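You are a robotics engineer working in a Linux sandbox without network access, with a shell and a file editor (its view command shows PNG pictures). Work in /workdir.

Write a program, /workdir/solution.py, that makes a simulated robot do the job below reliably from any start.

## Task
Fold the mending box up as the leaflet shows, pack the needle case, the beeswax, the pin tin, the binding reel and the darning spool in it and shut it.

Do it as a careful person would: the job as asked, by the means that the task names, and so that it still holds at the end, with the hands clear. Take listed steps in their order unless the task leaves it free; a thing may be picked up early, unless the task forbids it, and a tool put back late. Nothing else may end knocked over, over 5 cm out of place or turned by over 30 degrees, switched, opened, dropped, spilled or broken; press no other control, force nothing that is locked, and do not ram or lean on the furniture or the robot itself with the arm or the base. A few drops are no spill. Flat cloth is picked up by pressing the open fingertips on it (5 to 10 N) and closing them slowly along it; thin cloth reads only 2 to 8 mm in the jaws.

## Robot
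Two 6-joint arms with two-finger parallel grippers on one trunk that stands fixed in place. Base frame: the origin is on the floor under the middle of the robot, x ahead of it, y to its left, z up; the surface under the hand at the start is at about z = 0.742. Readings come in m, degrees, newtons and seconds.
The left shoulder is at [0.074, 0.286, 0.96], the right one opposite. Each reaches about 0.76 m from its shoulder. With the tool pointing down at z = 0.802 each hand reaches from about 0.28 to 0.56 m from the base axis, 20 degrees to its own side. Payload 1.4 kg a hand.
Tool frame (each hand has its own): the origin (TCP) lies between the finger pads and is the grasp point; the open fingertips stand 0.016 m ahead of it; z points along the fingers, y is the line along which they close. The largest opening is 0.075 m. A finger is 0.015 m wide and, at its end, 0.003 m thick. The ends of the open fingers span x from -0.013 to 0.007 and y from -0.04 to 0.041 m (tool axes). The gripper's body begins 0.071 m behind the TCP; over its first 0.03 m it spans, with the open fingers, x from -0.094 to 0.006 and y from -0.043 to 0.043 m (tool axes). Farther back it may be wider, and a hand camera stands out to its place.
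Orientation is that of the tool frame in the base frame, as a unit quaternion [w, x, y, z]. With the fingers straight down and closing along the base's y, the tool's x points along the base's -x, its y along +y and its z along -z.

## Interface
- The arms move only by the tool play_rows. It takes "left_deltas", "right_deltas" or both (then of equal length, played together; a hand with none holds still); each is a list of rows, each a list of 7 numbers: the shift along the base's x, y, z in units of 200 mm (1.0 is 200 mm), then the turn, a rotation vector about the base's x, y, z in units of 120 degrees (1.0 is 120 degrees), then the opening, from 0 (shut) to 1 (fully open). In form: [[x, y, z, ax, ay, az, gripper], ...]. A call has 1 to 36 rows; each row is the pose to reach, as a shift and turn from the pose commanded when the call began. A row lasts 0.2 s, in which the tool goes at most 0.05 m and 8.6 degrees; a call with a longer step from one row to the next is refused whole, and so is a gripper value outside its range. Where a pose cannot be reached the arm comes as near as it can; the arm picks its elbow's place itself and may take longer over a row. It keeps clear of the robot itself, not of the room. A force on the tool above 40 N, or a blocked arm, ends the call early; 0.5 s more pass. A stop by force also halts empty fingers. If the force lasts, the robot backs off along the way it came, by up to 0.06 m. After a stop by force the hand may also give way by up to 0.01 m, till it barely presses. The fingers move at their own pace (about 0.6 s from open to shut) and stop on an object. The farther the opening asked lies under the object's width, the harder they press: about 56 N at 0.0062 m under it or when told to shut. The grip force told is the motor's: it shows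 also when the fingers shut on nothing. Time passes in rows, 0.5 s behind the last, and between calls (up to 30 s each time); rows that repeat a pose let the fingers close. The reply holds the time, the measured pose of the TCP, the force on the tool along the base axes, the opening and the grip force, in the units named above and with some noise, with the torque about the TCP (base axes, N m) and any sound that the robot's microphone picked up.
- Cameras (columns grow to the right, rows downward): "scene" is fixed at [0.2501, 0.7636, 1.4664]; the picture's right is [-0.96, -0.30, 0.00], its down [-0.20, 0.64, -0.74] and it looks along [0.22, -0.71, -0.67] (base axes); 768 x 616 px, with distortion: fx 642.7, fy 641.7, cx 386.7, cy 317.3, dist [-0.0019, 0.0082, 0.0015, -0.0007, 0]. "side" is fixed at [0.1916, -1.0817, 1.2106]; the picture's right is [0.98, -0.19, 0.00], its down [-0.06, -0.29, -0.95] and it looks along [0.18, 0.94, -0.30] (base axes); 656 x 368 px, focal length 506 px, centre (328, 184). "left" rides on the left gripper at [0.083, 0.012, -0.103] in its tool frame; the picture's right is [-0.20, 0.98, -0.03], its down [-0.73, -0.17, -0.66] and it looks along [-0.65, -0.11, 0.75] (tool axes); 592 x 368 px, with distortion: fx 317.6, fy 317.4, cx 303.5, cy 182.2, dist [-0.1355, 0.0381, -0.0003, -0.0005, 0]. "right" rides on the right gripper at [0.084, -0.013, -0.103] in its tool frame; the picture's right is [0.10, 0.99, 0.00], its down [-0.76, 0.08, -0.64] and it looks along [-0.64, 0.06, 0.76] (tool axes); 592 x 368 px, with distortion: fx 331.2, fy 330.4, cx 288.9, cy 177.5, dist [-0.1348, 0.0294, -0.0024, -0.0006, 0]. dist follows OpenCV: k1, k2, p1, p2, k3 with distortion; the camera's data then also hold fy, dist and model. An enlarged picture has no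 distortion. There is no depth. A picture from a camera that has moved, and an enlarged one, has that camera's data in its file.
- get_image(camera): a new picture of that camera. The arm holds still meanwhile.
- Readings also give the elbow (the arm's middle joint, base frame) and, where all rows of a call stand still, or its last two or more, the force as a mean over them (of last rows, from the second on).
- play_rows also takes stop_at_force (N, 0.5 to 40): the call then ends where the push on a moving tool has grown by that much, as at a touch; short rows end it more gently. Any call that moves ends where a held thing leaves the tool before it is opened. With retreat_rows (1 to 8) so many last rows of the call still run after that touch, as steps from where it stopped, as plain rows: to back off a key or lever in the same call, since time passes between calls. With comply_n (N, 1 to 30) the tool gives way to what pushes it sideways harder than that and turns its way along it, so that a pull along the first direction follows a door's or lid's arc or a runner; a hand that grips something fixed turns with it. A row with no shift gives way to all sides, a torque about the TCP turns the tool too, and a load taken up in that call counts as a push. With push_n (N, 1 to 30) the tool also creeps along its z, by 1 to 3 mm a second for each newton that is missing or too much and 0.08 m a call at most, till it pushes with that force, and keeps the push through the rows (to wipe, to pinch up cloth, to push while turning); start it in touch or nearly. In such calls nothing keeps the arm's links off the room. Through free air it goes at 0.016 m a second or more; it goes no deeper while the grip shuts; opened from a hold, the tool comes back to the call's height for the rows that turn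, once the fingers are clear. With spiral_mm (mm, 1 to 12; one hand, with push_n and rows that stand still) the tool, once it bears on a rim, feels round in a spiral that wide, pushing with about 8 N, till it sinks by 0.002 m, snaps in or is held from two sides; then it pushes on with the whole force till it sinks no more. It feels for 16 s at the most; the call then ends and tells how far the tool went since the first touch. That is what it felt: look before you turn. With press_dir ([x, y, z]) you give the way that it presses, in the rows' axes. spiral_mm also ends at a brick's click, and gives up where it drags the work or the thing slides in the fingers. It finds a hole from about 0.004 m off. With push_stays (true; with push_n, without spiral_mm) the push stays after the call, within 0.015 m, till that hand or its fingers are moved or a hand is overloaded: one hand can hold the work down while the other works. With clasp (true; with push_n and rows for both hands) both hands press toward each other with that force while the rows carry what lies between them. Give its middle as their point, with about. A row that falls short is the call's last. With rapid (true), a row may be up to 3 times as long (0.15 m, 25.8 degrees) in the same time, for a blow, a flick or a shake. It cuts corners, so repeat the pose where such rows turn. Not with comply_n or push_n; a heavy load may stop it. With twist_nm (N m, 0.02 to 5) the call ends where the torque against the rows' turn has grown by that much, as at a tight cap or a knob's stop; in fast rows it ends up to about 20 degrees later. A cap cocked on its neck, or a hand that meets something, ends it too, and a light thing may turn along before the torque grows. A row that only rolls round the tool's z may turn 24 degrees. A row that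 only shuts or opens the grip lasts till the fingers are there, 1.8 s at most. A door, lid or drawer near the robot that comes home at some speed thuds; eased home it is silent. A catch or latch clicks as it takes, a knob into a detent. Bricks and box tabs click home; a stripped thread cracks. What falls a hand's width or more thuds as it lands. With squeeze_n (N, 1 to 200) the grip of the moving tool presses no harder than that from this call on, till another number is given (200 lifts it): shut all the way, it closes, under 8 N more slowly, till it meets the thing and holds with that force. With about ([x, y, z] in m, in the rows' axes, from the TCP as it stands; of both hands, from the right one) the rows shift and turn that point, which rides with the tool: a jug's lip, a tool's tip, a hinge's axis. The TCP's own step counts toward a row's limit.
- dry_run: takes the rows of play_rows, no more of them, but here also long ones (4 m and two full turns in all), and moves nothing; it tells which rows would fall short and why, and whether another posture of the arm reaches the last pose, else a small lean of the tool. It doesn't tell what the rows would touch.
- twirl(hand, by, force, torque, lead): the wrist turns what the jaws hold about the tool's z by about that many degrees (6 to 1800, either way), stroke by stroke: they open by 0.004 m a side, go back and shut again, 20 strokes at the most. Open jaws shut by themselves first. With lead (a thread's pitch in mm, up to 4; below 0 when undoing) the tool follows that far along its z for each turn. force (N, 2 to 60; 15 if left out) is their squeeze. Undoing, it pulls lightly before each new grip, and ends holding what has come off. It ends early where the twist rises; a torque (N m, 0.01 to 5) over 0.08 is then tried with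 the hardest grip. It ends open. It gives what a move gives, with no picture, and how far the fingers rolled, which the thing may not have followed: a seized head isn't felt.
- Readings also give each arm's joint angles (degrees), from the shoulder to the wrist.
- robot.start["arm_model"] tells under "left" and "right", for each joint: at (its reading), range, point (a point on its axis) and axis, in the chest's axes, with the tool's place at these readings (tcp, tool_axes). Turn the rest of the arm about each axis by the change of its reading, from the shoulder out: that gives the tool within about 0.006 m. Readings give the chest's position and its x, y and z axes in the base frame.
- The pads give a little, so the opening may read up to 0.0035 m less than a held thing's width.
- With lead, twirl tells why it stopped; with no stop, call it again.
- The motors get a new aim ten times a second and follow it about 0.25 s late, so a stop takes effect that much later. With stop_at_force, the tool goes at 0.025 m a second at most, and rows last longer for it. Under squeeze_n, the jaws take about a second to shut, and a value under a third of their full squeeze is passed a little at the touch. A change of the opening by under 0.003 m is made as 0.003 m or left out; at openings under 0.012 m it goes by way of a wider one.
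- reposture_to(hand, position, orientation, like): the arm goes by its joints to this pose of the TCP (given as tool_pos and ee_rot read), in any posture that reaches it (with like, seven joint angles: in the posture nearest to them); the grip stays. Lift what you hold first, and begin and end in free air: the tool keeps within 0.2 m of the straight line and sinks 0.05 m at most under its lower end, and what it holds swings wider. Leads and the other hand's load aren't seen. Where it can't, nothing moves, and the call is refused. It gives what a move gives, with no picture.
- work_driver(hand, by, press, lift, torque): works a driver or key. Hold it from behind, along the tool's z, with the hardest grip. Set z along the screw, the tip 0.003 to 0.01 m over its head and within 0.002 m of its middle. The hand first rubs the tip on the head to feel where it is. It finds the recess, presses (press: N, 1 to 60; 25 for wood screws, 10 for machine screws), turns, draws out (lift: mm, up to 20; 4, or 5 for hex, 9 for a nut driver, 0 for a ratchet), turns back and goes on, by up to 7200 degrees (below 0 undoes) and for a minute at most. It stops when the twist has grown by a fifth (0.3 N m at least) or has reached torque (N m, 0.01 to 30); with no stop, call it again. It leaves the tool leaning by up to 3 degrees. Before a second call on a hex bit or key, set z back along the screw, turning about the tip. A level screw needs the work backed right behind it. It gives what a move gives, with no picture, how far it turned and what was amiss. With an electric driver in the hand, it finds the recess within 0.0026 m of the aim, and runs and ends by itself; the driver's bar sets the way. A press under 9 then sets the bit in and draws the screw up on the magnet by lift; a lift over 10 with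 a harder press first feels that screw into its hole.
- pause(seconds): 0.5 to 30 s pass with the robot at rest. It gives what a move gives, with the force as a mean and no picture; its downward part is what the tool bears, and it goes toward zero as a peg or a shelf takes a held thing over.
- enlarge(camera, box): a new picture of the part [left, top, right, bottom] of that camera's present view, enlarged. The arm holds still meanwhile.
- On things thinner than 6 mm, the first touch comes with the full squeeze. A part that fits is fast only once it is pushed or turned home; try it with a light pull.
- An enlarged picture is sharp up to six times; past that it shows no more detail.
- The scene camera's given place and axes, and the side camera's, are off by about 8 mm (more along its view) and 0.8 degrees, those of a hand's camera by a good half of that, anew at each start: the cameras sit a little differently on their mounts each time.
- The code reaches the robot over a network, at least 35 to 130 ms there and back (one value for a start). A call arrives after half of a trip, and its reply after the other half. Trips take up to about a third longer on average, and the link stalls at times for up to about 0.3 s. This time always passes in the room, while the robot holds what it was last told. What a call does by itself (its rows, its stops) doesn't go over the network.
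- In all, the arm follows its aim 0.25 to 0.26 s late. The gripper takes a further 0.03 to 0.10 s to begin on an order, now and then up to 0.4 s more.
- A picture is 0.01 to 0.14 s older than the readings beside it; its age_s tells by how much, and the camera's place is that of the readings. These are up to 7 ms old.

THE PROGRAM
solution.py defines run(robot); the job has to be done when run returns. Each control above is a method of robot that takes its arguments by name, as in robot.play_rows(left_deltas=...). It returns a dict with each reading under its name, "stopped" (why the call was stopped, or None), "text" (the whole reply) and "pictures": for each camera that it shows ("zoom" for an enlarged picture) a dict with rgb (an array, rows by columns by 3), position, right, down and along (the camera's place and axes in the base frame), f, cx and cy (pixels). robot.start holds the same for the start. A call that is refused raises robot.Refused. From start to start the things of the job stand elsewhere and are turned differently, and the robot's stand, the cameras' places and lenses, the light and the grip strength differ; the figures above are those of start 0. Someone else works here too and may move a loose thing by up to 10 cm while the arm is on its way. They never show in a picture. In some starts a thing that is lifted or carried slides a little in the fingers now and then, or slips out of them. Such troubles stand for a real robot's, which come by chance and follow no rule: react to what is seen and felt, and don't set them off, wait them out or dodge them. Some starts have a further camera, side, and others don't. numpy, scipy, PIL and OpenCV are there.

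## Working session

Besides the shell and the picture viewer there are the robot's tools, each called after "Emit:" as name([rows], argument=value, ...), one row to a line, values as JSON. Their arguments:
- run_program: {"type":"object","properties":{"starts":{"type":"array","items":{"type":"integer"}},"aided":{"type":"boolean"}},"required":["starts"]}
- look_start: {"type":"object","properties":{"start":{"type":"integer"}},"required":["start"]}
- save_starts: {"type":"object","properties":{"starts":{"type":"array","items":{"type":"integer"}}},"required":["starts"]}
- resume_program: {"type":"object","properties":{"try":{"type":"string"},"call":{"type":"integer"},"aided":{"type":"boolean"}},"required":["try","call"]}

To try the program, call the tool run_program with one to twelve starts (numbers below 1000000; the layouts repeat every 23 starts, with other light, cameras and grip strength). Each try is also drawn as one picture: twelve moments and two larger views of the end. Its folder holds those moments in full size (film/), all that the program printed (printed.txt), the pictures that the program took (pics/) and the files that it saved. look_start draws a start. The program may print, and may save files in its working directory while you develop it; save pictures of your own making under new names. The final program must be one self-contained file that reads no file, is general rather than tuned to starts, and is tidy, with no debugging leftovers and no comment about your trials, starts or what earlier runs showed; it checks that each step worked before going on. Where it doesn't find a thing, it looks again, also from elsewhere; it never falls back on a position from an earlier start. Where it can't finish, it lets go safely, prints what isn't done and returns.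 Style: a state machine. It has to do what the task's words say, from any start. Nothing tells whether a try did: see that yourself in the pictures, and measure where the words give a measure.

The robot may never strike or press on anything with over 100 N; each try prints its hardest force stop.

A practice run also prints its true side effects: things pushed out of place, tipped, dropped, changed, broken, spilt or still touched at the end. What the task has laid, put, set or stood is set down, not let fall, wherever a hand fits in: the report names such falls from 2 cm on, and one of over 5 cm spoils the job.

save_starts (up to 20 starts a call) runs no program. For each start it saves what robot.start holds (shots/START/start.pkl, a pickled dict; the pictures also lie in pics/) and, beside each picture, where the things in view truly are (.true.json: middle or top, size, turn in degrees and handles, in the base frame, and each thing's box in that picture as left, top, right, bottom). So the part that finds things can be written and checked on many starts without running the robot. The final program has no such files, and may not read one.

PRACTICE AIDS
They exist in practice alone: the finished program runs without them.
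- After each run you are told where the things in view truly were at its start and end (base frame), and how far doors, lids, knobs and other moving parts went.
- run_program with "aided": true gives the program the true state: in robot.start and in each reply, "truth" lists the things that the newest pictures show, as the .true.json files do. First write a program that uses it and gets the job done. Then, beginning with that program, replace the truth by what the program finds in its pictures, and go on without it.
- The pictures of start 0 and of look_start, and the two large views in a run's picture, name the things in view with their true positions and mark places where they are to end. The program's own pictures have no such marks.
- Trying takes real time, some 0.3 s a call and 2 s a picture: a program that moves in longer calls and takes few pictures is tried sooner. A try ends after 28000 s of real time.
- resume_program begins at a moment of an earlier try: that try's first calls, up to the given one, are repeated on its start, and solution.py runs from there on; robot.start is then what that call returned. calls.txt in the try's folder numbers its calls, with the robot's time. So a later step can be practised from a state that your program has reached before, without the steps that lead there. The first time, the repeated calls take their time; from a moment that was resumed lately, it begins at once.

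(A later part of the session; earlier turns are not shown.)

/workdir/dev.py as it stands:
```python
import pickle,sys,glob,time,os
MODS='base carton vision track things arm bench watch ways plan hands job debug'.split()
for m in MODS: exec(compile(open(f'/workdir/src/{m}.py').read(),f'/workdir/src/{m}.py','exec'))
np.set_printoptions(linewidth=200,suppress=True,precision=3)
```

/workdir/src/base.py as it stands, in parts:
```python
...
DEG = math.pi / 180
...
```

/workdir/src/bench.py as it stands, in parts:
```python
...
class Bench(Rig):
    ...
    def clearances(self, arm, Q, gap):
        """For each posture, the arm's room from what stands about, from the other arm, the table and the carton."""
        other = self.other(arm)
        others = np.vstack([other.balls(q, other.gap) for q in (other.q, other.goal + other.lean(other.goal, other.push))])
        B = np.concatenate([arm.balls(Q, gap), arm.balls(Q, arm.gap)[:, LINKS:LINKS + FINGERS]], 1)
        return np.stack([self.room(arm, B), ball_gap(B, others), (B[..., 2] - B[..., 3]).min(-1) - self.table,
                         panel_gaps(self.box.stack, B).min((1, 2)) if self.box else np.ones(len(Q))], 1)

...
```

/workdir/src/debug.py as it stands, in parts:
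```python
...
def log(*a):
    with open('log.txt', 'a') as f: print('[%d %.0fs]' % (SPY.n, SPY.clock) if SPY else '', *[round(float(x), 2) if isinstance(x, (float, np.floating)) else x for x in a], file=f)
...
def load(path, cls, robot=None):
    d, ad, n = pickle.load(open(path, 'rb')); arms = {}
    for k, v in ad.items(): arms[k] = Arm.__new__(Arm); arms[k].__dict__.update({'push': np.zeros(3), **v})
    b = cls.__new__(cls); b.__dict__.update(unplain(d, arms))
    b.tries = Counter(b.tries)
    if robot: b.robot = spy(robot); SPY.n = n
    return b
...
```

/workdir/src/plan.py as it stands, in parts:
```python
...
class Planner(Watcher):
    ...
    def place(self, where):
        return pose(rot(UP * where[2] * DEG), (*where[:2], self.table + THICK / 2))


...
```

Emit:
run_program(starts=[207,208,209,211,212,213,214,215], aided=true)

```text
start 207: the program ran to its end; ended at 1810 s after 1144 calls; force stops 0; side effects: none; picture: runs/052_start207/film.png
truly, at the start (base frame, m): mending box middle [0.393, 0.149, 0.744], turned -24.0 degrees; needle case middle [0.455, -0.146, 0.759], turned -168.0 degrees; mending box inside top [0.394, 0.15, 0.745], turned -24.0 degrees; beeswax middle [0.452, -0.228, 0.761], turned 29.0 degrees; pin tin middle [0.549, -0.106, 0.761], turned 166.0 degrees; binding reel middle [0.601, -0.211, 0.762], turned 114.0 degrees; darning spool middle [0.553, -0.208, 0.765], turned -119.0 degrees; mending box left front ear middle [0.25, 0.102, 0.744], turned to -0.0 degrees (shut 90.0, open 0.0); mending box wall top middle [0.344, 0.036, 0.744], turned to -0.0 degrees (shut 90.0, open 0.0); mending box front wall middle [0.354, 0.059, 0.744], turned to -0.0 degrees (shut 90.0, open 0.0); mending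 box inner wall middle [0.334, 0.013, 0.744], turned to 0.0 degrees (shut 90.0, open 0.0); mending box left side middle [0.29, 0.194, 0.744], turned to 0.0 degrees (shut 90.0, open 0.0); mending box right front ear middle [0.457, 0.012, 0.744], turned to -0.0 degrees (shut 90.0, open 0.0); mending box left back ear middle [0.329, 0.283, 0.744], turned to 0.0 degrees (shut 90.0, open 0.0); mending box right side middle [0.497, 0.103, 0.744], turned to 0.0 degrees (shut 90.0, open 0.0); mending box back wall middle [0.433, 0.239, 0.744], turned to -0.0 degrees (shut 90.0, open 0.0)
truly, at the end (base frame, m): mending box middle [0.341, 0.209, 0.744], turned -157.0 degrees; needle case middle [0.398, 0.199, 0.754], turned 113.0 degrees; mending box inside top [0.342, 0.207, 0.745], turned -157.0 degrees; beeswax middle [0.377, 0.254, 0.755], turned 23.0 degrees; pin tin middle [0.294, 0.217, 0.755], turned 144.0 degrees; binding reel middle [0.346, 0.207, 0.756], turned 120.0 degrees; darning spool middle [0.311, 0.162, 0.759], turned -126.0 degrees; mending box wall top middle [0.312, 0.276, 0.787], turned to 86.5 degrees (shut 90.0, open 0.0); mending box right front ear middle [0.253, 0.251, 0.766], turned to 89.5 degrees (shut 90.0, open 0.0); mending box front wall middle [0.311, 0.279, 0.766], turned to 89.3 degrees (shut 90.0, open 0.0); mending box inner wall middle [0.314, 0.273, 0.766], turned to 92.5 degrees (shut 90.0, open 0.0); mending box lid flap middle [0.316, 0.269, 0.763], turned to 84.2 degrees (shut 90.0, open 0.0); mending box left front ear middle [0.372, 0.302, 0.766], turned to 89.5 degrees (shut 90.0, open 0.0); mending box right side middle [0.257, 0.173, 0.766], turned to 89.6 degrees (shut 90.0, open 0.0); mending box right lid wing middle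 [0.263, 0.17, 0.767], turned to 87.8 degrees (shut 90.0, open 0.0); mending box lid middle [0.344, 0.202, 0.784], turned to 95.4 degrees (shut 90.0, open 0.0)
truly, parts that move: mending box left front ear turns from 90 (shut) to 0 (open) degrees: -0 at the start, -17.6 to 147.3 on the way, 89.5 at the end; mending box wall top turns from 90 (shut) to 0 (open) degrees: -0 at the start, -0 to 98.1 on the way, 86.5 at the end; mending box front wall turns from 90 (shut) to 0 (open) degrees: -0 at the start, -0 to 90.8 on the way, 89.3 at the end; mending box inner wall turns from 90 (shut) to 0 (open) degrees: 0 at the start, 0 to 109.9 on the way, 92.5 at the end; mending box left side turns from 90 (shut) to 0 (open) degrees: 0 at the start, 0 to 143.9 on the way, 89.6 at the end; mending box right front ear turns from 90 (shut) to 0 (open) degrees: -0 at the start, -1 to 147.5 on the way, 89.5 at the end; mending box left back ear turns from 90 (shut) to 0 (open) degrees: 0 at the start, -15.4 to 149.5 on the way, 89.3 at the end; mending box right side turns from 90 (shut) to 0 (open) degrees: 0 at the start, 0 to 142.2 on the way, 89.6 at the end
The box is folded, packed and shut.

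start 208: the program ran to its end; ended at 1773 s after 1081 calls; force stops 0; side effects: none; picture: runs/052_start208/film.png
truly, at the start (base frame, m): mending box middle [0.425, 0.214, 0.738], turned -47.0 degrees; needle case middle [0.459, -0.127, 0.755], turned -149.0 degrees; mending box inside top [0.427, 0.215, 0.739], turned -47.0 degrees; beeswax middle [0.55, -0.17, 0.756], turned -160.0 degrees; pin tin middle [0.466, -0.257, 0.757], turned -167.0 degrees; binding reel middle [0.387, -0.276, 0.755], turned -175.0 degrees; darning spool middle [0.426, -0.221, 0.759], turned -54.0 degrees; mending box inner wall middle [0.317, 0.113, 0.738], turned to 0.0 degrees (shut 90.0, open 0.0); mending box wall top middle [0.335, 0.13, 0.738], turned to -0.0 degrees (shut 90.0, open 0.0); mending box front wall middle [0.353, 0.147, 0.738], turned to -0.0 degrees (shut 90.0, open 0.0); notions board middle [0.459, -0.215, 0.741], turned 142.0 degrees; mending box right front ear middle [0.429, 0.063, 0.738], turned to -0.0 degrees (shut 90.0, open 0.0); mending box left front ear middle [0.275, 0.228, 0.738], turned to -0.0 degrees (shut 90.0, open 0.0); mending box right side middle [0.502, 0.131, 0.738], turned to 0.0 degrees (shut 90.0, open 0.0); mending box left side middle [0.348, 0.297, 0.738], turned to 0.0 degrees (shut 90.0, open 0.0); mending box back wall middle [0.497, 0.281, 0.738], turned to -0.0 degrees (shut 90.0, open 0.0)
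truly, at the end (base frame, m): mending box middle [0.385, 0.198, 0.738], turned -141.0 degrees; needle case middle [0.367, 0.146, 0.749], turned -141.0 degrees; mending box inside top [0.386, 0.196, 0.739], turned -141.0 degrees; beeswax middle [0.332, 0.192, 0.75], turned -142.0 degrees; pin tin middle [0.384, 0.197, 0.751], turned -68.0 degrees; binding reel middle [0.404, 0.248, 0.749], turned 120.0 degrees; darning spool middle [0.448, 0.207, 0.754], turned -151.0 degrees; mending box wall top middle [0.339, 0.255, 0.782], turned to 81.2 degrees (shut 90.0, open 0.0); mending box front wall middle [0.337, 0.258, 0.76], turned to 89.4 degrees (shut 90.0, open 0.0); mending box inner wall middle [0.342, 0.252, 0.761], turned to 97.7 degrees (shut 90.0, open 0.0); mending box left front ear middle [0.39, 0.295, 0.76], turned to 89.5 degrees (shut 90.0, open 0.0); mending box right front ear middle [0.289, 0.215, 0.76], turned to 89.5 degrees (shut 90.0, open 0.0); mending box lid flap middle [0.345, 0.249, 0.757], turned to 84.2 degrees (shut 90.0, open 0.0); mending box lid middle [0.39, 0.192, 0.778], turned to 95.4 degrees (shut 90.0, open 0.0); mending box left side middle [0.457, 0.255, 0.76], turned to 89.7 degrees (shut 90.0, open 0.0); mending box right side middle [0.313, 0.141, 0.76], turned to 89.7 degrees (shut 90.0, open 0.0)
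truly, parts that move: mending box inner wall turns from 90 (shut) to 0 (open) degrees: 0 at the start, 0 to 109.3 on the way, 97.7 at the end; mending box wall top turns from 90 (shut) to 0 (open) degrees: -0 at the start, -0 to 98.2 on the way, 81.2 at the end; mending box front wall turns from 90 (shut) to 0 (open) degrees: -0 at the start, -0 to 90.8 on the way, 89.4 at the end; mending box right front ear turns from 90 (shut) to 0 (open) degrees: -0 at the start, -8.1 to 148.3 on the way, 89.5 at the end; mending box left front ear turns from 90 (shut) to 0 (open) degrees: -0 at the start, -7.9 to 150.5 on the way, 89.5 at the end; mending box right side turns from 90 (shut) to 0 (open) degrees: 0 at the start, 0 to 141.6 on the way, 89.7 at the end; mending box left side turns from 90 (shut) to 0 (open) degrees: 0 at the start, 0 to 144.7 on the way, 89.7 at the end; mending box back wall turns from 90 (shut) to 0 (open) degrees: -0 at the start, -17.4 to 90.7 on the way, 87.2 at the end
The box is folded, packed and shut.

start 209: the program ran to its end; ended at 1969 s after 1165 calls; force stops 0; side effects: none; picture: runs/052_start209/film.png
truly, at the start (base frame, m): mending box middle [0.414, 0.161, 0.747], turned -82.0 degrees; needle case middle [0.581, -0.021, 0.763], turned 46.0 degrees; mending box inside top [0.416, 0.161, 0.749], turned -82.0 degrees; beeswax middle [0.478, -0.058, 0.764], turned -92.0 degrees; pin tin middle [0.568, -0.206, 0.764], turned -148.0 degrees; binding reel middle [0.56, -0.127, 0.764], turned -40.0 degrees; darning spool middle [0.475, -0.13, 0.768], turned 173.0 degrees; mending box front wall middle [0.317, 0.147, 0.747], turned to -0.0 degrees (shut 90.0, open 0.0); mending box wall top middle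 [0.292, 0.144, 0.747], turned to -0.0 degrees (shut 90.0, open 0.0); mending box inner wall middle [0.268, 0.14, 0.747], turned to -0.0 degrees (shut 90.0, open 0.0); mending box right front ear middle [0.331, 0.035, 0.747], turned to -0.0 degrees (shut 90.0, open 0.0); mending box right side middle [0.43, 0.049, 0.747], turned to 0.0 degrees (shut 90.0, open 0.0); mending box left front ear middle [0.299, 0.259, 0.747], turned to -0.0 degrees (shut 90.0, open 0.0); mending box left side middle [0.398, 0.273, 0.747], turned to 0.0 degrees (shut 90.0, open 0.0); mending box back wall middle [0.511, 0.175, 0.747], turned to -0.0 degrees (shut 90.0, open 0.0); notions board middle [0.54, -0.107, 0.75], turned -171.0 degrees
truly, at the end (base frame, m): mending box middle [0.361, 0.295, 0.747], turned 177.0 degrees; needle case middle [0.36, 0.291, 0.757], turned 88.0 degrees; mending box inside top [0.361, 0.294, 0.749], turned 177.0 degrees; beeswax middle [0.407, 0.261, 0.758], turned -121.0 degrees; pin tin middle [0.315, 0.264, 0.759], turned 146.0 degrees; binding reel middle [0.315, 0.323, 0.759], turned -129.0 degrees; darning spool middle [0.403, 0.319, 0.763], turned -145.0 degrees; mending box right front ear middle [0.3, 0.372, 0.77], turned to 89.5 degrees (shut 90.0, open 0.0); mending box right side middle [0.27, 0.3, 0.769], turned to 88.6 degrees (shut 90.0, open 0.0); mending box wall top middle [0.365, 0.369, 0.791], turned to 80.7 degrees (shut 90.0, open 0.0); mending box front wall middle [0.365, 0.372, 0.769], turned to 89.4 degrees (shut 90.0, open 0.0); mending box inner wall middle [0.365, 0.365, 0.77], turned to 98.2 degrees (shut 90.0, open 0.0); mending box right lid wing middle [0.265, 0.163, 0.844], turned to 78.7 degrees (shut 90.0, open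 0.0); mending box right back ear middle [0.291, 0.225, 0.769], turned to 88.2 degrees (shut 90.0, open 0.0); mending box left front ear middle [0.429, 0.366, 0.769], turned to 89.5 degrees (shut 90.0, open 0.0)
truly, parts that move: mending box front wall turns from 90 (shut) to 0 (open) degrees: -0 at the start, -2.6 to 91.2 on the way, 89.4 at the end; mending box wall top turns from 90 (shut) to 0 (open) degrees: -0 at the start, -0.1 to 98.4 on the way, 80.7 at the end; mending box inner wall turns from 90 (shut) to 0 (open) degrees: -0 at the start, -0.1 to 110 on the way, 98.2 at the end; mending box right front ear turns from 90 (shut) to 0 (open) degrees: -0 at the start, -14.2 to 171 on the way, 89.5 at the end; mending box right side turns from 90 (shut) to 0 (open) degrees: 0 at the start, 0 to 142.9 on the way, 88.6 at the end; mending box left front ear turns from 90 (shut) to 0 (open) degrees: -0 at the start, -15.8 to 150.7 on the way, 89.5 at the end; mending box left side turns from 90 (shut) to 0 (open) degrees: 0 at the start, 0 to 144.3 on the way, 89 at the end; mending box back wall turns from 90 (shut) to 0 (open) degrees: -0 at the start, -1.2 to 90.6 on the way, 34.6 at the end
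The box is folded, packed and shut.

start 211: the program ran to its end; ended at 1347 s after 730 calls; force stops 0; side effects: none; picture: runs/052_start211/film.png
truly, at the start (base frame, m): mending box middle [0.367, 0.274, 0.735], turned 1.0 degrees; needle case middle [0.273, -0.091, 0.752], turned 73.0 degrees; mending box inside top [0.367, 0.275, 0.737], turned 1.0 degrees; beeswax middle [0.277, -0.023, 0.753], turned -98.0 degrees; pin tin middle [0.341, -0.011, 0.753], turned 164.0 degrees; binding reel middle [0.41, -0.056, 0.752], turned 134.0 degrees; darning spool middle [0.352, -0.092, 0.757], turned -117.0 degrees; mending box front wall middle [0.369, 0.175, 0.735], turned to -0.0 degrees (shut 90.0, open 0.0); mending box wall top middle [0.369, 0.15, 0.735], turned to -0.0 degrees (shut 90.0, open 0.0); mending box inner wall middle [0.37, 0.126, 0.735], turned to 0.0 degrees (shut 90.0, open 0.0); mending box left front ear middle [0.256, 0.171, 0.735], turned to -0.0 degrees (shut 90.0, open 0.0); mending box left side middle [0.254, 0.272, 0.735], turned to 0.0 degrees (shut 90.0, open 0.0); mending box right front ear middle [0.482, 0.175, 0.735], turned to -0.0 degrees (shut 90.0, open 0.0); mending box right side middle [0.481, 0.275, 0.735], turned to 0.0 degrees (shut 90.0, open 0.0); notions board middle [0.332, -0.057, 0.738], turned -95.0 degrees; mending box back wall middle [0.366, 0.372, 0.735], turned to -0.0 degrees (shut 90.0, open 0.0)
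truly, at the end (base frame, m): mending box middle [0.357, 0.31, 0.735], turned -165.0 degrees; needle case middle [0.267, -0.113, 0.752], turned 69.0 degrees; mending box inside top [0.357, 0.309, 0.737], turned -165.0 degrees; beeswax middle [0.275, -0.045, 0.753], turned -102.0 degrees; pin tin middle [0.34, -0.037, 0.753], turned 161.0 degrees; binding reel middle [0.406, -0.086, 0.752], turned 130.0 degrees; darning spool middle [0.345, -0.119, 0.757], turned -120.0 degrees; mending box right front ear middle [0.274, 0.364, 0.759], turned to 89.5 degrees (shut 90.0, open 0.0); mending box inner wall middle [0.319, 0.447, 0.764], turned to 0.8 degrees (shut 90.0, open 0.0); mending box wall top middle [0.325, 0.425, 0.754], turned to 0.5 degrees (shut 90.0, open 0.0); mending box right side middle [0.267, 0.286, 0.757], turned to 85.6 degrees (shut 90.0, open 0.0); mending box front wall middle [0.331, 0.403, 0.744], turned to 23.8 degrees (shut 90.0, open 0.0); mending box left front ear middle [0.401, 0.398, 0.759], turned to 91.2 degrees (shut 90.0, open 0.0); mending box right back ear middle [0.31, 0.221, 0.758], turned to 88.5 degrees (shut 90.0, open 0.0)
truly, parts that move: mending box front wall turns from 90 (shut) to 0 (open) degrees: -0 at the start, -0 to 62.9 on the way, 23.8 at the end; mending box wall top turns from 90 (shut) to 0 (open) degrees: -0 at the start, -0 to 1.4 on the way, 0.5 at the end; mending box inner wall turns from 90 (shut) to 0 (open) degrees: 0 at the start, 0 to 1.4 on the way, 0.8 at the end; mending box left front ear turns from 90 (shut) to 0 (open) degrees: -0 at the start, -0.9 to 156.1 on the way, 91.2 at the end; mending box left side turns from 90 (shut) to 0 (open) degrees: 0 at the start, 0 to 142.9 on the way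, 85.1 at the end; mending box right front ear turns from 90 (shut) to 0 (open) degrees: -0 at the start, -5.2 to 152.8 on the way, 89.5 at the end; mending box right side turns from 90 (shut) to 0 (open) degrees: 0 at the start, 0 to 143.7 on the way, 85.6 at the end; mending box back wall turns from 90 (shut) to 0 (open) degrees: -0 at the start, -1.2 to 3.3 on the way, -0.1 at the end
Not done: square the side walls, lock the front wall, raise the back wall, fold the wings and the flap, pack the items, shut the lid.
Trouble in trying to lock the front wall: the move was cut short: stopped in row 11 (right hand): the arm was blocked; the commanded pose is now the measured one.

start 212: the program ran to its end; ended at 1238 s after 825 calls; force stops 0; side effects: none; picture: runs/052_start212/film.png
truly, at the start (base frame, m): mending box middle [0.474, 0.218, 0.745], turned 27.0 degrees; needle case middle [0.493, -0.106, 0.762], turned -141.0 degrees; mending box inside top [0.473, 0.219, 0.747], turned 27.0 degrees; beeswax middle [0.534, -0.01, 0.764], turned 18.0 degrees; pin tin middle [0.614, -0.088, 0.763], turned 70.0 degrees; binding reel middle [0.604, -0.171, 0.764], turned 165.0 degrees; darning spool middle [0.537, -0.165, 0.77], turned -41.0 degrees; mending box left side middle [0.374, 0.165, 0.745], turned to 0.0 degrees (shut 90.0, open 0.0); mending box left back ear middle [0.329, 0.252, 0.745], turned to 0.0 degrees (shut 90.0, open 0.0); mending box left front ear middle [0.42, 0.077, 0.745], turned to -0.0 degrees (shut 90.0, open 0.0); mending box back wall middle [0.429, 0.305, 0.745], turned to -0.0 degrees (shut 90.0, open 0.0); mending box left lid wing middle [0.293, 0.342, 0.745], turned to 0.0 degrees (shut 90.0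, open 0.0); mending box front wall middle [0.519, 0.13, 0.745], turned to -0.0 degrees (shut 90.0, open 0.0); mending box lid middle [0.386, 0.387, 0.745], turned to 0.0 degrees (shut 90.0, open 0.0); mending box wall top middle [0.531, 0.108, 0.745], turned to -0.0 degrees (shut 90.0, open 0.0); mending box inner wall middle [0.542, 0.087, 0.745], turned to 0.0 degrees (shut 90.0, open 0.0)
truly, at the end (base frame, m): mending box middle [0.401, 0.247, 0.746], turned 19.0 degrees; needle case middle [0.493, -0.106, 0.762], turned -141.0 degrees; mending box inside top [0.4, 0.248, 0.747], turned 19.0 degrees; beeswax middle [0.534, -0.01, 0.764], turned 18.0 degrees; pin tin middle [0.614, -0.088, 0.763], turned 70.0 degrees; binding reel middle [0.604, -0.171, 0.764], turned 165.0 degrees; darning spool middle [0.537, -0.165, 0.77], turned -41.0 degrees; mending box left lid wing middle [0.24, 0.396, 0.746], turned to 0.0 degrees (shut 90.0, open 0.0); mending box left back ear middle [0.263, 0.299, 0.757], turned to 28.3 degrees (shut 90.0, open 0.0); mending box lid flap middle [0.309, 0.511, 0.745], turned to 0.0 degrees (shut 90.0, open 0.0); mending box lid middle [0.338, 0.427, 0.746], turned to 0.0 degrees (shut 90.0, open 0.0); mending box back wall middle [0.369, 0.34, 0.746], turned to -0.0 degrees (shut 90.0, open 0.0); mending box right lid wing middle [0.435, 0.464, 0.746], turned to 0.0 degrees (shut 90.0, open 0.0); mending box left side middle [0.294, 0.21, 0.746], turned to 0.0 degrees (shut 90.0, open 0.0); mending box right back ear middle [0.476, 0.374, 0.755], turned to 24.1 degrees (shut 90.0, open 0.0)
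truly, parts that move: mending box left side turns from 90 (shut) to 0 (open) degrees: 0 at the start, 0 to 0 on the way, 0 at the end; mending box left back ear turns from 90 (shut) to 0 (open) degrees: 0 at the start, 0 to 63.1 on the way, 28.3 at the end; mending box left front ear turns from 90 (shut) to 0 (open) degrees: -0 at the start, -0 to -0 on the way, 0 at the end; mending box back wall turns from 90 (shut) to 0 (open) degrees: -0 at the start, -0 to -0 on the way, -0 at the end; mending box left lid wing turns from 90 (shut) to 0 (open) degrees: 0 at the start, 0 to 0 on the way, 0 at the end; mending box front wall turns from 90 (shut) to 0 (open) degrees: -0 at the start, -0 to -0 on the way, 0 at the end; mending box lid turns from 90 (shut) to 0 (open) degrees: 0 at the start, 0 to 0 on the way, 0 at the end; mending box wall top turns from 90 (shut) to 0 (open) degrees: -0 at the start, -0 to -0 on the way, -0 at the end
Not done: raise the side walls, fold in the ears, raise the front wall, square the side walls, lock the front wall, raise the back wall, fold the wings and the flap, pack the items, shut the lid.
Trouble in trying to raise the side walls: the box does not get to where the hands can work on it.

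start 213: the program ran to its end; ended at 884 s after 673 calls; force stops 0; side effects: none; picture: runs/052_start213/film.png
truly, at the start (base frame, m): mending box middle [0.344, 0.243, 0.74], turned -102.0 degrees; needle case middle [0.4, -0.188, 0.756], turned -132.0 degrees; mending box inside top [0.346, 0.243, 0.742], turned -102.0 degrees; beeswax middle [0.408, -0.084, 0.757], turned 165.0 degrees; pin tin middle [0.487, -0.129, 0.758], turned 168.0 degrees; binding reel middle [0.539, -0.154, 0.758], turned -106.0 degrees; darning spool middle [0.471, -0.178, 0.763], turned -79.0 degrees; mending box right side middle [0.32, 0.133, 0.74], turned to 0.0 degrees (shut 90.0, open 0.0); mending box right front ear middle [0.222, 0.154, 0.74], turned to -0.0 degrees (shut 90.0, open 0.0); mending box right back ear middle [0.416, 0.112, 0.74], turned to 0.0 degrees (shut 90.0, open 0.0); mending box front wall middle [0.248, 0.264, 0.74], turned to -0.0 degrees (shut 90.0, open 0.0); mending box back wall middle [0.44, 0.223, 0.74], turned to -0.0 degrees (shut 90.0, open 0.0); mending box wall top middle [0.224, 0.27, 0.74], turned to -0.0 degrees (shut 90.0, open 0.0); mending box inner wall middle [0.2, 0.275, 0.74], turned to 0.0 degrees (shut 90.0, open 0.0); mending box right lid wing middle [0.512, 0.101, 0.74], turned to 0.0 degrees (shut 90.0, open 0.0); mending box lid middle [0.531, 0.203, 0.74], turned to 0.0 degrees (shut 90.0, open 0.0)
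truly, at the end (base frame, m): mending box middle [0.333, 0.251, 0.74], turned -100.0 degrees; needle case middle [0.4, -0.188, 0.756], turned -132.0 degrees; mending box inside top [0.335, 0.251, 0.742], turned -100.0 degrees; beeswax middle [0.408, -0.084, 0.757], turned 165.0 degrees; pin tin middle [0.487, -0.129, 0.758], turned 168.0 degrees; binding reel middle [0.539, -0.154, 0.758], turned -106.0 degrees; darning spool middle [0.471, -0.178, 0.763], turned -79.0 degrees; mending box left front ear middle [0.254, 0.38, 0.74], turned to 0.0 degrees (shut 90.0, open 0.0); mending box inner wall middle [0.188, 0.277, 0.74], turned to -0.0 degrees (shut 90.0, open 0.0); mending box wall top middle [0.212, 0.272, 0.74], turned to -0.0 degrees (shut 90.0, open 0.0); mending box front wall middle [0.237, 0.268, 0.74], turned to 0.0 degrees (shut 90.0, open 0.0); mending box left side middle [0.353, 0.362, 0.74], turned to 0.0 degrees (shut 90.0, open 0.0); mending box left back ear middle [0.446, 0.345, 0.752], turned to 28.6 degrees (shut 90.0, open 0.0); mending box right front ear middle [0.215, 0.157, 0.74], turned to 0.0 degrees (shut 90.0, open 0.0); mending box back wall middle [0.43, 0.234, 0.74], turned to -0.0 degrees (shut 90.0, open 0.0); mending box right side middle [0.314, 0.139, 0.74], turned to 0.1 degrees (shut 90.0, open 0.0)
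truly, parts that move: mending box right side turns from 90 (shut) to 0 (open) degrees: 0 at the start, 0 to 0.1 on the way, 0.1 at the end; mending box right front ear turns from 90 (shut) to 0 (open) degrees: -0 at the start, -0 to -0 on the way, 0 at the end; mending box right back ear turns from 90 (shut) to 0 (open) degrees: 0 at the start, 0 to 67.2 on the way, 30.8 at the end; mending box front wall turns from 90 (shut) to 0 (open) degrees: -0 at the start, -0 to -0 on the way, 0 at the end; mending box back wall turns from 90 (shut) to 0 (open) degrees: -0 at the start, -0 to -0 on the way, -0 at the end; mending box wall top turns from 90 (shut) to 0 (open) degrees: -0 at the start, -0 to -0 on the way, -0 at the end; mending box inner wall turns from 90 (shut) to 0 (open) degrees: 0 at the start, 0 to 0 on the way, -0 at the end; mending box right lid wing turns from 90 (shut) to 0 (open) degrees: 0 at the start, 0 to 0 on the way, 0 at the end
Not done: raise the side walls, fold in the ears, raise the front wall, square the side walls, lock the front wall, raise the back wall, fold the wings and the flap, pack the items, shut the lid.
Trouble in trying to raise the side walls: the box does not get to where the hands can work on it.

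start 214: the program ran to its end; ended at 1174 s after 673 calls; force stops 0; side effects: none; picture: runs/052_start214/film.png
truly, at the start (base frame, m): mending box middle [0.267, 0.282, 0.731], turned -81.0 degrees; needle case middle [0.397, -0.044, 0.748], turned -69.0 degrees; mending box inside top [0.268, 0.282, 0.733], turned -81.0 degrees; beeswax middle [0.364, 0.012, 0.749], turned 110.0 degrees; pin tin middle [0.454, 0.056, 0.749], turned -2.0 degrees; binding reel middle [0.54, 0.004, 0.749], turned -17.0 degrees; darning spool middle [0.476, -0.018, 0.755], turned -37.0 degrees; mending box right side middle [0.284, 0.17, 0.731], turned to 0.0 degrees (shut 90.0, open 0.0); mending box right back ear middle [0.381, 0.186, 0.731], turned to 0.0 degrees (shut 90.0, open 0.0); mending box back wall middle [0.364, 0.297, 0.731], turned to 0.0 degrees (shut 90.0, open 0.0); mending box right lid wing middle [0.474, 0.21, 0.731], turned to 0.0 degrees (shut 90.0, open 0.0); mending box right front ear middle [0.185, 0.155, 0.731], turned to -0.0 degrees (shut 90.0, open 0.0); mending box lid middle [0.456, 0.312, 0.731], turned to 0.0 degrees (shut 90.0, open 0.0); mending box front wall middle [0.17, 0.267, 0.731], turned to -0.0 degrees (shut 90.0, open 0.0); mending box wall top middle [0.145, 0.263, 0.731], turned to -0.0 degrees (shut 90.0, open 0.0); mending box left side middle [0.249, 0.394, 0.731], turned to -0.0 degrees (shut 90.0, open 0.0)
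truly, at the end (base frame, m): mending box middle [0.24, 0.327, 0.731], turned -21.0 degrees; needle case middle [0.397, -0.044, 0.748], turned -69.0 degrees; mending box inside top [0.241, 0.329, 0.733], turned -21.0 degrees; beeswax middle [0.364, 0.012, 0.749], turned 110.0 degrees; pin tin middle [0.454, 0.056, 0.749], turned -2.0 degrees; binding reel middle [0.54, 0.004, 0.749], turned -17.0 degrees; darning spool middle [0.476, -0.018, 0.755], turned -37.0 degrees; mending box left back ear middle [0.203, 0.42, 0.753], turned to 89.2 degrees (shut 90.0, open 0.0); mending box left side middle [0.154, 0.36, 0.753], turned to 88.6 degrees (shut 90.0, open 0.0); mending box back wall middle [0.275, 0.419, 0.733], turned to 3.4 degrees (shut 90.0, open 0.0); mending box wall top middle [0.214, 0.259, 0.775], turned to 81.3 degrees (shut 90.0, open 0.0); mending box left lid wing middle [0.213, 0.545, 0.738], turned to 1.4 degrees (shut 90.0, open 0.0); mending box right back ear middle [0.329, 0.373, 0.752], turned to 86.6 degrees (shut 90.0, open 0.0); mending box left front ear middle [0.153, 0.282, 0.754], turned to 89.7 degrees (shut 90.0, open 0.0); mending box lid middle [0.309, 0.506, 0.737], turned to -0.9 degrees (shut 90.0, open 0.0); mending box inner wall middle [0.215, 0.262, 0.754], turned to 97.7 degrees (shut 90.0, open 0.0)
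truly, parts that move: mending box right side turns from 90 (shut) to 0 (open) degrees: 0 at the start, 0 to 144.5 on the way, 91.8 at the end; mending box right back ear turns from 90 (shut) to 0 (open) degrees: 0 at the start, -15.7 to 149.5 on the way, 86.6 at the end; mending box back wall turns from 90 (shut) to 0 (open) degrees: 0 at the start, -1.4 to 17.3 on the way, 3.4 at the end; mending box right lid wing turns from 90 (shut) to 0 (open) degrees: 0 at the start, 0 to 1.4 on the way, 1.4 at the end; mending box right front ear turns from 90 (shut) to 0 (open) degrees: -0 at the start, -7.7 to 152.9 on the way, 89.6 at the end; mending box lid turns from 90 (shut) to 0 (open) degrees: 0 at the start, -1 to 1.7 on the way, -0.9 at the end; mending box front wall turns from 90 (shut) to 0 (open) degrees: -0 at the start, -0.7 to 90.9 on the way, 89.4 at the end; mending box wall top turns from 90 (shut) to 0 (open) degrees: -0 at the start, -0 to 98.5 on the way, 81.3 at the end
Not done: raise the back wall, fold the wings and the flap, pack the items, shut the lid.
Trouble in trying to lock the front wall: the move was cut short: stopped in row 7 (right hand): the arm was blocked; the commanded pose is now the measured one.

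start 215: the program ran to its end; ended at 1665 s after 1052 calls; force stops 0; side effects: none; picture: runs/052_start215/film.png
truly, at the start (base frame, m): mending box middle [0.408, 0.129, 0.736], turned -64.0 degrees; needle case middle [0.535, -0.249, 0.753], turned -27.0 degrees; mending box inside top [0.409, 0.13, 0.737], turned -64.0 degrees; beeswax middle [0.44, -0.25, 0.754], turned -24.0 degrees; pin tin middle [0.453, -0.158, 0.754], turned -81.0 degrees; binding reel middle [0.528, -0.1, 0.753], turned -142.0 degrees; darning spool middle [0.55, -0.164, 0.759], turned -143.0 degrees; mending box inner wall middle [0.275, 0.065, 0.736], turned to -0.0 degrees (shut 90.0, open 0.0); mending box wall top middle [0.297, 0.075, 0.736], turned to -0.0 degrees (shut 90.0, open 0.0); mending box front wall middle [0.319, 0.086, 0.736], turned to -0.0 degrees (shut 90.0, open 0.0); mending box left front ear middle [0.268, 0.187, 0.736], turned to -0.0 degrees (shut 90.0, open 0.0); mending box right front ear middle [0.367, -0.016, 0.736], turned to -0.0 degrees (shut 90.0, open 0.0); mending box left side middle [0.358, 0.231, 0.736], turned to 0.0 degrees (shut 90.0, open 0.0); mending box right side middle [0.457, 0.027, 0.736], turned to 0.0 degrees (shut 90.0, open 0.0); mending box back wall middle [0.496, 0.172, 0.736], turned to -0.0 degrees (shut 90.0, open 0.0); mending box left back ear middle [0.446, 0.273, 0.736], turned to 0.0 degrees (shut 90.0, open 0.0)
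truly, at the end (base frame, m): mending box middle [0.378, 0.235, 0.736], turned -143.0 degrees; needle case middle [0.362, 0.183, 0.747], turned 8.0 degrees; mending box inside top [0.379, 0.233, 0.737], turned -143.0 degrees; beeswax middle [0.399, 0.285, 0.748], turned 38.0 degrees; pin tin middle [0.429, 0.233, 0.748], turned 3.0 degrees; mending box wall top middle [0.334, 0.293, 0.779], turned to 81.7 degrees (shut 90.0, open 0.0); mending box front wall middle [0.332, 0.296, 0.757], turned to 89.4 degrees (shut 90.0, open 0.0); mending box right front ear middle [0.282, 0.254, 0.757], turned to 89.5 degrees (shut 90.0, open 0.0); mending box inner wall middle [0.336, 0.29, 0.758], turned to 97.3 degrees (shut 90.0, open 0.0); mending box lid flap middle [0.339, 0.287, 0.758], turned to 85.3 degrees (shut 90.0, open 0.0); mending box left front ear middle [0.385, 0.332, 0.757], turned to 89.5 degrees (shut 90.0, open 0.0); mending box lid middle [0.383, 0.229, 0.777], turned to 94.1 degrees (shut 90.0, open 0.0); mending box right side middle [0.306, 0.179, 0.757], turned to 89.3 degrees (shut 90.0, open 0.0); mending box right lid wing middle [0.312, 0.178, 0.761], turned to 88.2 degrees (shut 90.0, open 0.0); mending box left side middle [0.451, 0.291, 0.757], turned to 89.3 degrees (shut 90.0, open 0.0); mending box left lid wing middle [0.451, 0.284, 0.761], turned to 87.4 degrees (shut 90.0, open 0.0)
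truly, parts that move: mending box inner wall turns from 90 (shut) to 0 (open) degrees: -0 at the start, -0 to 109.3 on the way, 97.3 at the end; mending box wall top turns from 90 (shut) to 0 (open) degrees: -0 at the start, -0 to 98.7 on the way, 81.7 at the end; mending box front wall turns from 90 (shut) to 0 (open) degrees: -0 at the start, -0 to 90.7 on the way, 89.4 at the end; mending box left front ear turns from 90 (shut) to 0 (open) degrees: -0 at the start, -7.9 to 151.5 on the way, 89.5 at the end; mending box right front ear turns from 90 (shut) to 0 (open) degrees: -0 at the start, -16.6 to 148.1 on the way, 89.5 at the end; mending box left side turns from 90 (shut) to 0 (open) degrees: 0 at the start, 0 to 144.7 on the way, 89.3 at the end; mending box right side turns from 90 (shut) to 0 (open) degrees: 0 at the start, 0 to 144.2 on the way, 89.3 at the end; mending box back wall turns from 90 (shut) to 0 (open) degrees: -0 at the start, -13.9 to 90.6 on the way, 87.1 at the end
The box is folded, packed and shut.
```

```bash
cd /workdir
cat > lg.sh <<'EOF'
#!/bin/bash
# lg.sh rundir-glob from to : compact log between call numbers
awk -F'[][ ]' -v a=${2:-0} -v b=${3:-99999} '$2+0>=a && $2+0<=b' runs/$1*/log.txt | grep -v "SAVED st" | sed -E 's/ +/ /g; s/ [0-9]+s\]/]/' | cut -c1-${4:-170}
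EOF
chmod +x lg.sh; for d in runs/052*; do echo $d; grep STUCK $d/log.txt | cut -c1-130 | head -8; done; cat /tmp/dryB.txt
```

```text
runs/052_start207
[936 1513s] STUCK pack the items the fingers missed the needle case
runs/052_start208
[921 1505s] STUCK pack the items the fingers missed the binding reel
runs/052_start209
[688 1152s] STUCK lock the front wall the move was cut short: stopped in row 3 (right hand): the arm was blocked (hand on somethin
[1144 1876s] STUCK shut the lid the box is not to be made out
runs/052_start211
[530 989s] STUCK lock the front wall the move was cut short: stopped in row 11 (right hand): the arm was blocked; the commanded po
[578 1077s] STUCK lock the front wall the move was cut short: stopped in row 11 (right hand): the arm was blocked; the commanded p
[625 1161s] STUCK lock the front wall the move was cut short: stopped in row 11 (right hand): the arm was blocked; the commanded p
[674 1247s] STUCK lock the front wall the move was cut short: stopped in row 11 (right hand): the arm was blocked; the commanded p
[723 1334s] STUCK lock the front wall the move was cut short: stopped in row 11 (right hand): the arm was blocked; the commanded p
runs/052_start212
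[168 261s] STUCK raise the side walls the box does not get to where the hands can work on it
[408 662s] STUCK raise the side walls the box does not get to where the hands can work on it
[556 860s] STUCK raise the side walls the box does not get to where the hands can work on it
[683 1041s] STUCK raise the side walls the box does not get to where the hands can work on it
[824 1230s] STUCK raise the side walls the box does not get to where the hands can work on it
runs/052_start213
[244 371s] STUCK raise the side walls the box does not get to where the hands can work on it
[365 511s] STUCK raise the side walls the box does not get to where the hands can work on it
[468 636s] STUCK raise the side walls the box does not get to where the hands can work on it
[557 747s] STUCK raise the side walls the box does not get to where the hands can work on it
[669 879s] STUCK raise the side walls the box does not get to where the hands can work on it
runs/052_start214
[516 907s] STUCK lock the front wall the move was cut short: stopped in row 7 (right hand): the arm was blocked; the commanded pos
runs/052_start215
[793 1315s] STUCK pack the items the fingers missed the binding reel
Not done: square the side walls, lock the front wall, raise the back wall, fold the wings and the flap, pack the items, shut the lid.
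Trouble in trying to lock the front wall: there is no place for the box where the hands can work on it.
# 16 cpu 657 sim 652 moves 12 min merit [0.35, 0.39, 0.42]
Not done: shut the lid.
Trouble in trying to lock the front wall: the double wall does not close.
Trouble in trying to shut the lid: there is no place for the box where the hands can work on it.
# 21 cpu 1052 sim 927 moves 19 min merit [0.18, 0.23, 0.3]
The box is folded, packed and shut.
# 10 cpu 295 sim 984 moves 12 min merit [0.31, 0.35, 0.4]
```

```bash
cd /workdir && ./lg.sh 052_start213 70 245 150 | grep -v "\. \(lift\|grip\)" | head -60
```

```text
[70] items 5
[70] SAVED raise_side
[73] == ear_lift left ear=rearL flip=1 follow=0.35 1
[77] glance 742 1.00 ERR 0.8mm 0.0 
[90] survey (0.348 0.243 -101) rearL=29 869 0.98 ERR 0.6mm 0.2 
[90] place [ 0.34 0.24 -82.5 ] 0.66 2.0 0.05
[90] == dragging left spot=(0, 0) roll=0 tilt=0 1.0
[94] glance 887 0.99 ERR 0.8mm 0.2 
[107] astray left [15.4 0.37] [15. 4.1 0.28]
[111] survey (0.338 0.246 -101) 844 0.97 ERR 0.6mm 0.2 
[115] == ear_lift left ear=rearR flip=-1 follow=0.35 0.55
[119] glance 632 0.95 ERR 0.8mm 0.2 
[135] survey (0.338 0.246 -101) rearR=31 831 0.97 ERR 0.6mm 0.1 
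[135] place [ 0.34 0.24 -82.5 ] 0.67 2.0 0.05
[135] == dragging left spot=(0, 0) roll=0 tilt=0 1.0
[139] glance 836 0.96 ERR 0.8mm 0.1 
[149] astray left [11.64 0.16] [ 8.63 7.23 -0.92]
[153] survey (0.339 0.247 -101) 829 0.97 ERR 0.1mm 0.1 
[153] place [ 0.34 0.24 -82.5 ] 0.66 2.0 0.05
[153] == dragging left spot=(0, 0) roll=0 tilt=0 1.0
[157] glance 842 0.97 ERR 0.1mm 0.1 
[168] survey (0.339 0.247 -101) 831 0.97 ERR 0.3mm 0.1 
[168] place [ 0.34 0.24 -82.5 ] 0.67 2.0 0.05
[168] == dragging left spot=(0, 0) roll=0 tilt=0 1.0
[172] glance 836 0.97 ERR 0.3mm 0.1 
[183] astray left [14.07 0.35] [13.21 5.3 1.99]
[187] survey (0.339 0.247 -101) 828 0.97 ERR 0.7mm 0.1 
[187] place [ 0.34 0.24 -82.5 ] 0.67 2.0 0.05
[187] == dragging left spot=(0, 0) roll=0 tilt=0 1.0
[191] glance 845 0.96 ERR 1.0mm 0.1 
[201] astray left [9.54 0.41] [ 9.59 3.64 -0.27]
[205] survey (0.339 0.247 -101) 831 0.97 ERR 0.8mm 0.1 
[205] place [ 0.34 0.24 -82.5 ] 0.67 2.0 0.05
[205] == dragging left spot=(0, 0) roll=0 tilt=0 1.0
[209] glance 847 0.97 ERR 0.9mm 0.1 
[219] astray left [10.53 0.36] [ 8.64 5.25 -0.2 ]
[223] survey (0.339 0.248 -101) 829 0.97 ERR 0.4mm 0.1 
[223] place [ 0.34 0.24 -82.5 ] 0.66 2.0 0.05
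[223] == dragging left spot=(0, 0) roll=0 tilt=0 1.0
[227] glance 842 0.97 ERR 0.5mm 0.1 
[240] astray left [12.31 0.37] [11.27 7.74 -0.68]
[244] survey (0.339 0.248 -101) 831 0.97 ERR 0.6mm 0.1 
[244] STUCK raise the side walls the box does not get to where the hands can work on it
[244] SAVED clear_hands
```

```bash
cd /workdir && grep -h -B2 -A5 "== dragging" runs/052_start2{07,08,09,11,12,14,15}/log.txt | grep "place\|survey\|dragging" | sed -E 's/ +/ /g; s/^\[[0-9 s]+\]//; s/\) .*ERR.*/)/' | uniq | cut -c1-70 | head -40
```

```text
 survey (0.418 0.149 -10)
 place [ 0.38 0.12 -7.5 ] 0.66 2.41 0.03
 == dragging left spot=(0, 0) roll=60 tilt=0 1.0
 survey (0.388 0.128 -12)
 place [ 0.34 0.12 30. ] 0.6 6.83 0.04
 == dragging left spot=(0, 0) roll=60 tilt=0 1.0
 survey (0.357 0.124 -11)
 place [ 0.34 0.12 30. ] 0.6 6.41 0.04
 == dragging left spot=(0, 0) roll=60 tilt=0 1.0
 survey (0.348 0.122 -11)
 survey (0.438 0.207 -39)
 place [ 0.38 0.2 -15. ] 0.64 4.24 0.09
 == dragging left spot=(0, 0) roll=120 tilt=0 1.0
 survey (0.401 0.207 -38)
 survey (0.430 0.152 -85)
 place [ 0.46 0.2 -97.5 ] 0.65 3.46 0.03
 == dragging left spot=(0, 0) roll=180 tilt=0 1.0
 survey (0.454 0.183 -87)
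 survey (0.362 0.277 1)
 place [0.42 0.28 0. ] 0.65 3.0 0.07
 == dragging left spot=(0, 0) roll=90 tilt=0 1.0
 survey (0.402 0.277 4)
 place [0.42 0.28 0. ] 0.68 1.41 0.07
 == dragging left spot=(0, 0) roll=90 tilt=0 1.0
 survey (0.417 0.279 5)
 survey (0.417 0.278 5)
 place [0.5 0.28 7.5 ] 0.59 4.17 0.02
 == dragging left spot=(0, 0) roll=60 tilt=0 1.0
 survey (0.476 0.282 9)
 place [0.5 0.28 0. ] 0.68 1.43 0.02
 == dragging left spot=(0, 0) roll=90 tilt=0 1.0
 survey (0.496 0.279 10)
 place [0.42 0.24 7.5 ] 0.64 4.15 0.03
 == dragging left spot=(0, 0) roll=60 tilt=0 1.0
 survey (0.430 0.242 25)
 place [0.42 0.24 7.5 ] 0.66 2.41 0.03
 == dragging left spot=(0, 0) roll=60 tilt=0 1.0
 survey (0.425 0.246 25)
 place [0.42 0.24 7.5 ] 0.67 2.0 0.03
 == dragging left spot=(0, 0) roll=60 tilt=0 1.0
```

```bash
cd /workdir && ./lg.sh 052_start211 470 532 190 | grep -v glance | tail -22; echo; ./lg.sh 052_start214 505 600 190 | grep -v glance | head -24
```

```text
[474] survey (0.423 0.242 -29) front=28 850 0.86 ERR 0.4mm 0.0 
[474] SAVED square_side
[474] == carrying left panel=sideL along=-40 twist=13.402589425246859 skew=0 flip=1 0.91
[486] . grip err [3.62 0.14 0.67] F 0.0 w 2.3 sideL=92/81
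[493] survey (0.429 0.241 -28) sideL=86 831 0.85 ERR 1.1mm 0.2 
[493] == carrying left panel=sideR along=-40 twist=17.44923747358027 skew=0 flip=1 0.88
[505] . grip err [-3.92 1.2 1.78] F 0.0 w 2.2 sideR=92/77
[512] survey (0.427 0.241 -28) sideR=86 832 0.85 ERR 0.7mm 0.0 
[512] SAVED lock_front
[512] place [ 0.34 0.36 -172.5 ] -0.02 23.05 0.02
[512] == carrying left panel=sideL along=-40 twist=0 skew=0 flip=-1 1.0
[521] . grip err [-0.4 1.33 -0.08] F 0.0 w 2.1 
[527] survey (0.340 0.364 -172) 642 0.84 ERR 1.0mm 0.4 
[530] REPLY ['stopped in row 11 (right hand): the arm was blocked; the commanded pose is now the measured one']
[530] STUCK lock the front wall the move was cut short: stopped in row 11 (right hand): the arm was blocked; the commanded pose is now the measured one
[530] SAVED clear_hands

[505] . roll err [ 1.5 -4.64 1.69] F 6.5 w 40.3 earL=94/89 earR=94/89 front=91/90 inner=21/25 sideR=91/86 top=98/92
[507] . roll err [ 1.72 -0.25 2.46] F 5.8 w 36.4 earL=93/89 front=91/90 inner=28/38 sideR=91/86 top=98/92
[509] . roll err [1.61 2.54 1.97] F 5.3 w 32.5 front=91/90 inner=36/50 sideR=91/86 top=98/92
[511] . roll err [-3.13 2.86 1.96] F 4.7 w 28.0 front=91/90 inner=47/62 sideR=91/86 top=98/92
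[513] . roll err [1.89 3.23 2.93] F 4.0 w 21.7 front=90/90 inner=57/74 sideR=91/86 top=98/92
[515] . press err [1.84 2.84 2.55] F 0.0 w 17.8 front=89/90 inner=74/90 top=88/90
[516] REPLY ['stopped in row 7 (right hand): the arm was blocked; the commanded pose is now the measured one']
[516] STUCK lock the front wall the move was cut short: stopped in row 7 (right hand): the arm was blocked; the commanded pose is now the measured one
[516] SAVED clear_hands
[519] astray left [9.35 1.88] [0. 0. 0.]
[524] astray right [20.75 5.36] [0. 0. 0.]
[528] survey (0.300 0.363 166) front=89 inner=98 615 0.91 ERR 1.2mm 0.2 
[528] SAVED raise_back
[528] place [ 0.22 0.32 -22.5 ] 0.31 25.78 0.02
[528] == carrying left panel=sideL along=0 twist=0 skew=-20 flip=-1 0.45
[540] . grip err [ 0.17 -1.37 0.5 ] F 0.0 w 2.1 
[546] survey (0.241 0.338 -68) 590 0.93 ERR 0.9mm 0.3 
[546] place [ 0.22 0.32 -22.5 ] 0.6 6.73 0.02
[546] == carrying left panel=sideR along=40 twist=0 skew=0 flip=1 1.0
[555] . grip err [-1.45 -1.41 -1.87] F 0.0 w 2.1 
[561] survey (0.219 0.320 -23) 556 0.92 ERR 0.4mm 0.2 
[561] == rocking left crease=back side=sideR skew=46 flip=1 angle=90 0.87
[573] . grip err [1.71 0.31 2.82] F 0.0 w 2.1 
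[574] REPLY ['heard: click, click']
```

```bash
cd /workdir && cat > /tmp/a.py <<'EOF'
from dev import *
for p in ('runs/052_start211/ck_stuck530.pkl','runs/052_start214/ck_stuck516.pkl','runs/052_start209/ck_stuck688.pkl'):
    b=load(p,Job)
    for a in b.arms: print(a.side,a.q/DEG,a.tip,b.clearances(a,a.q[None],a.width))
    print(a.low/DEG,a.high/DEG)
EOF
PYTHONPATH=. python3 /tmp/a.py; sed -n '528,531p' runs/052_start211/calls.txt | cut -c1-200; sed -n '/^class Arm/,/def read/p' src/arm.py | head -40; grep -n "def spare" -A6 src/arm.py
```

```text
528 984.0 s play_rows
529 985.4 s play_rows
530 988.7 s play_rows
531 989.5 s play_rows
class Arm:
    """One arm: its joints, the errors of its readings, and what it was last told. Takes arrays of postures."""

    def __init__(self, side, start):
        model, chest = start['arm_model'][side], np.array(start['chest position'])
        at, p = np.array(model['at'])[JOINTS] * DEG, np.array(model['point'])[JOINTS] + chest
        self.side, self.mirror = side, -np.sign(model['axis'][0][2])
        self.low, self.high = (np.array(model['range'])[JOINTS] + (1.5, -1.5)).T * DEG
        self.low[[2, 4]], self.high[4] = (27 * DEG, 12 * DEG), 168 * DEG
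        self.base, out = vec(*p[0, :2], p[1, 2]), level_axes(-self.mirror * at[0])[0]
        self.lengths = np.linalg.norm([p[1] - self.base, p[2] - p[1], p[3] - p[2], np.cross(p[4] - p[3], model['axis'][JOINTS[4]])], axis=1)
        self.crank = at[1] + at[2] - math.atan2((p[3] - p[2]) @ out, (p[3] - p[2])[2])
        self.hand = np.zeros(3)
        self.hand = apply(inv(self.chain(at)[0]), model['tcp'] + chest)
        self.errors = ERROR_USUAL.copy()
        self.read(start)
        self.mount = inv(self.reading) @ View(start['pictures'][side]).T
        self.shape = self.hand_shape()
        self.gap = min(self.width, OPEN)
        self.restart()

    def read(self, reply):
111:    def spare(self, q):
112-        """How far the joints are from their limits."""
113-        return np.minimum(q - self.low, self.high - q).min(-1)
114-
115-    def camera(self, q, errors=None):
116-        e = self.errors if errors is None else errors
117-        return self.true_chain(q, e)[0] @ self.mount @ pose(rot(e[11:14]), e[14:17])Traceback (most recent call last):
  File "/tmp/a.py", line 1, in <module>
    from dev import *
  File "/workdir/dev.py", line 3, in <module>
    for m in MODS: exec(compile(open(f'/workdir/src/{m}.py').read(),f'/workdir/src/{m}.py','exec'))
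                   ~~~~^^^^^^^^^^^^^^^^^^^^^^^^^^^^^^^^^^^^^^^^^^^^^^^^^^^^^^^^^^^^^^^^^^^^^^^^^^^^
  File "/workdir/src/base.py", line 9, in <module>
    import cv2
ModuleNotFoundError: No module named 'cv2'
```

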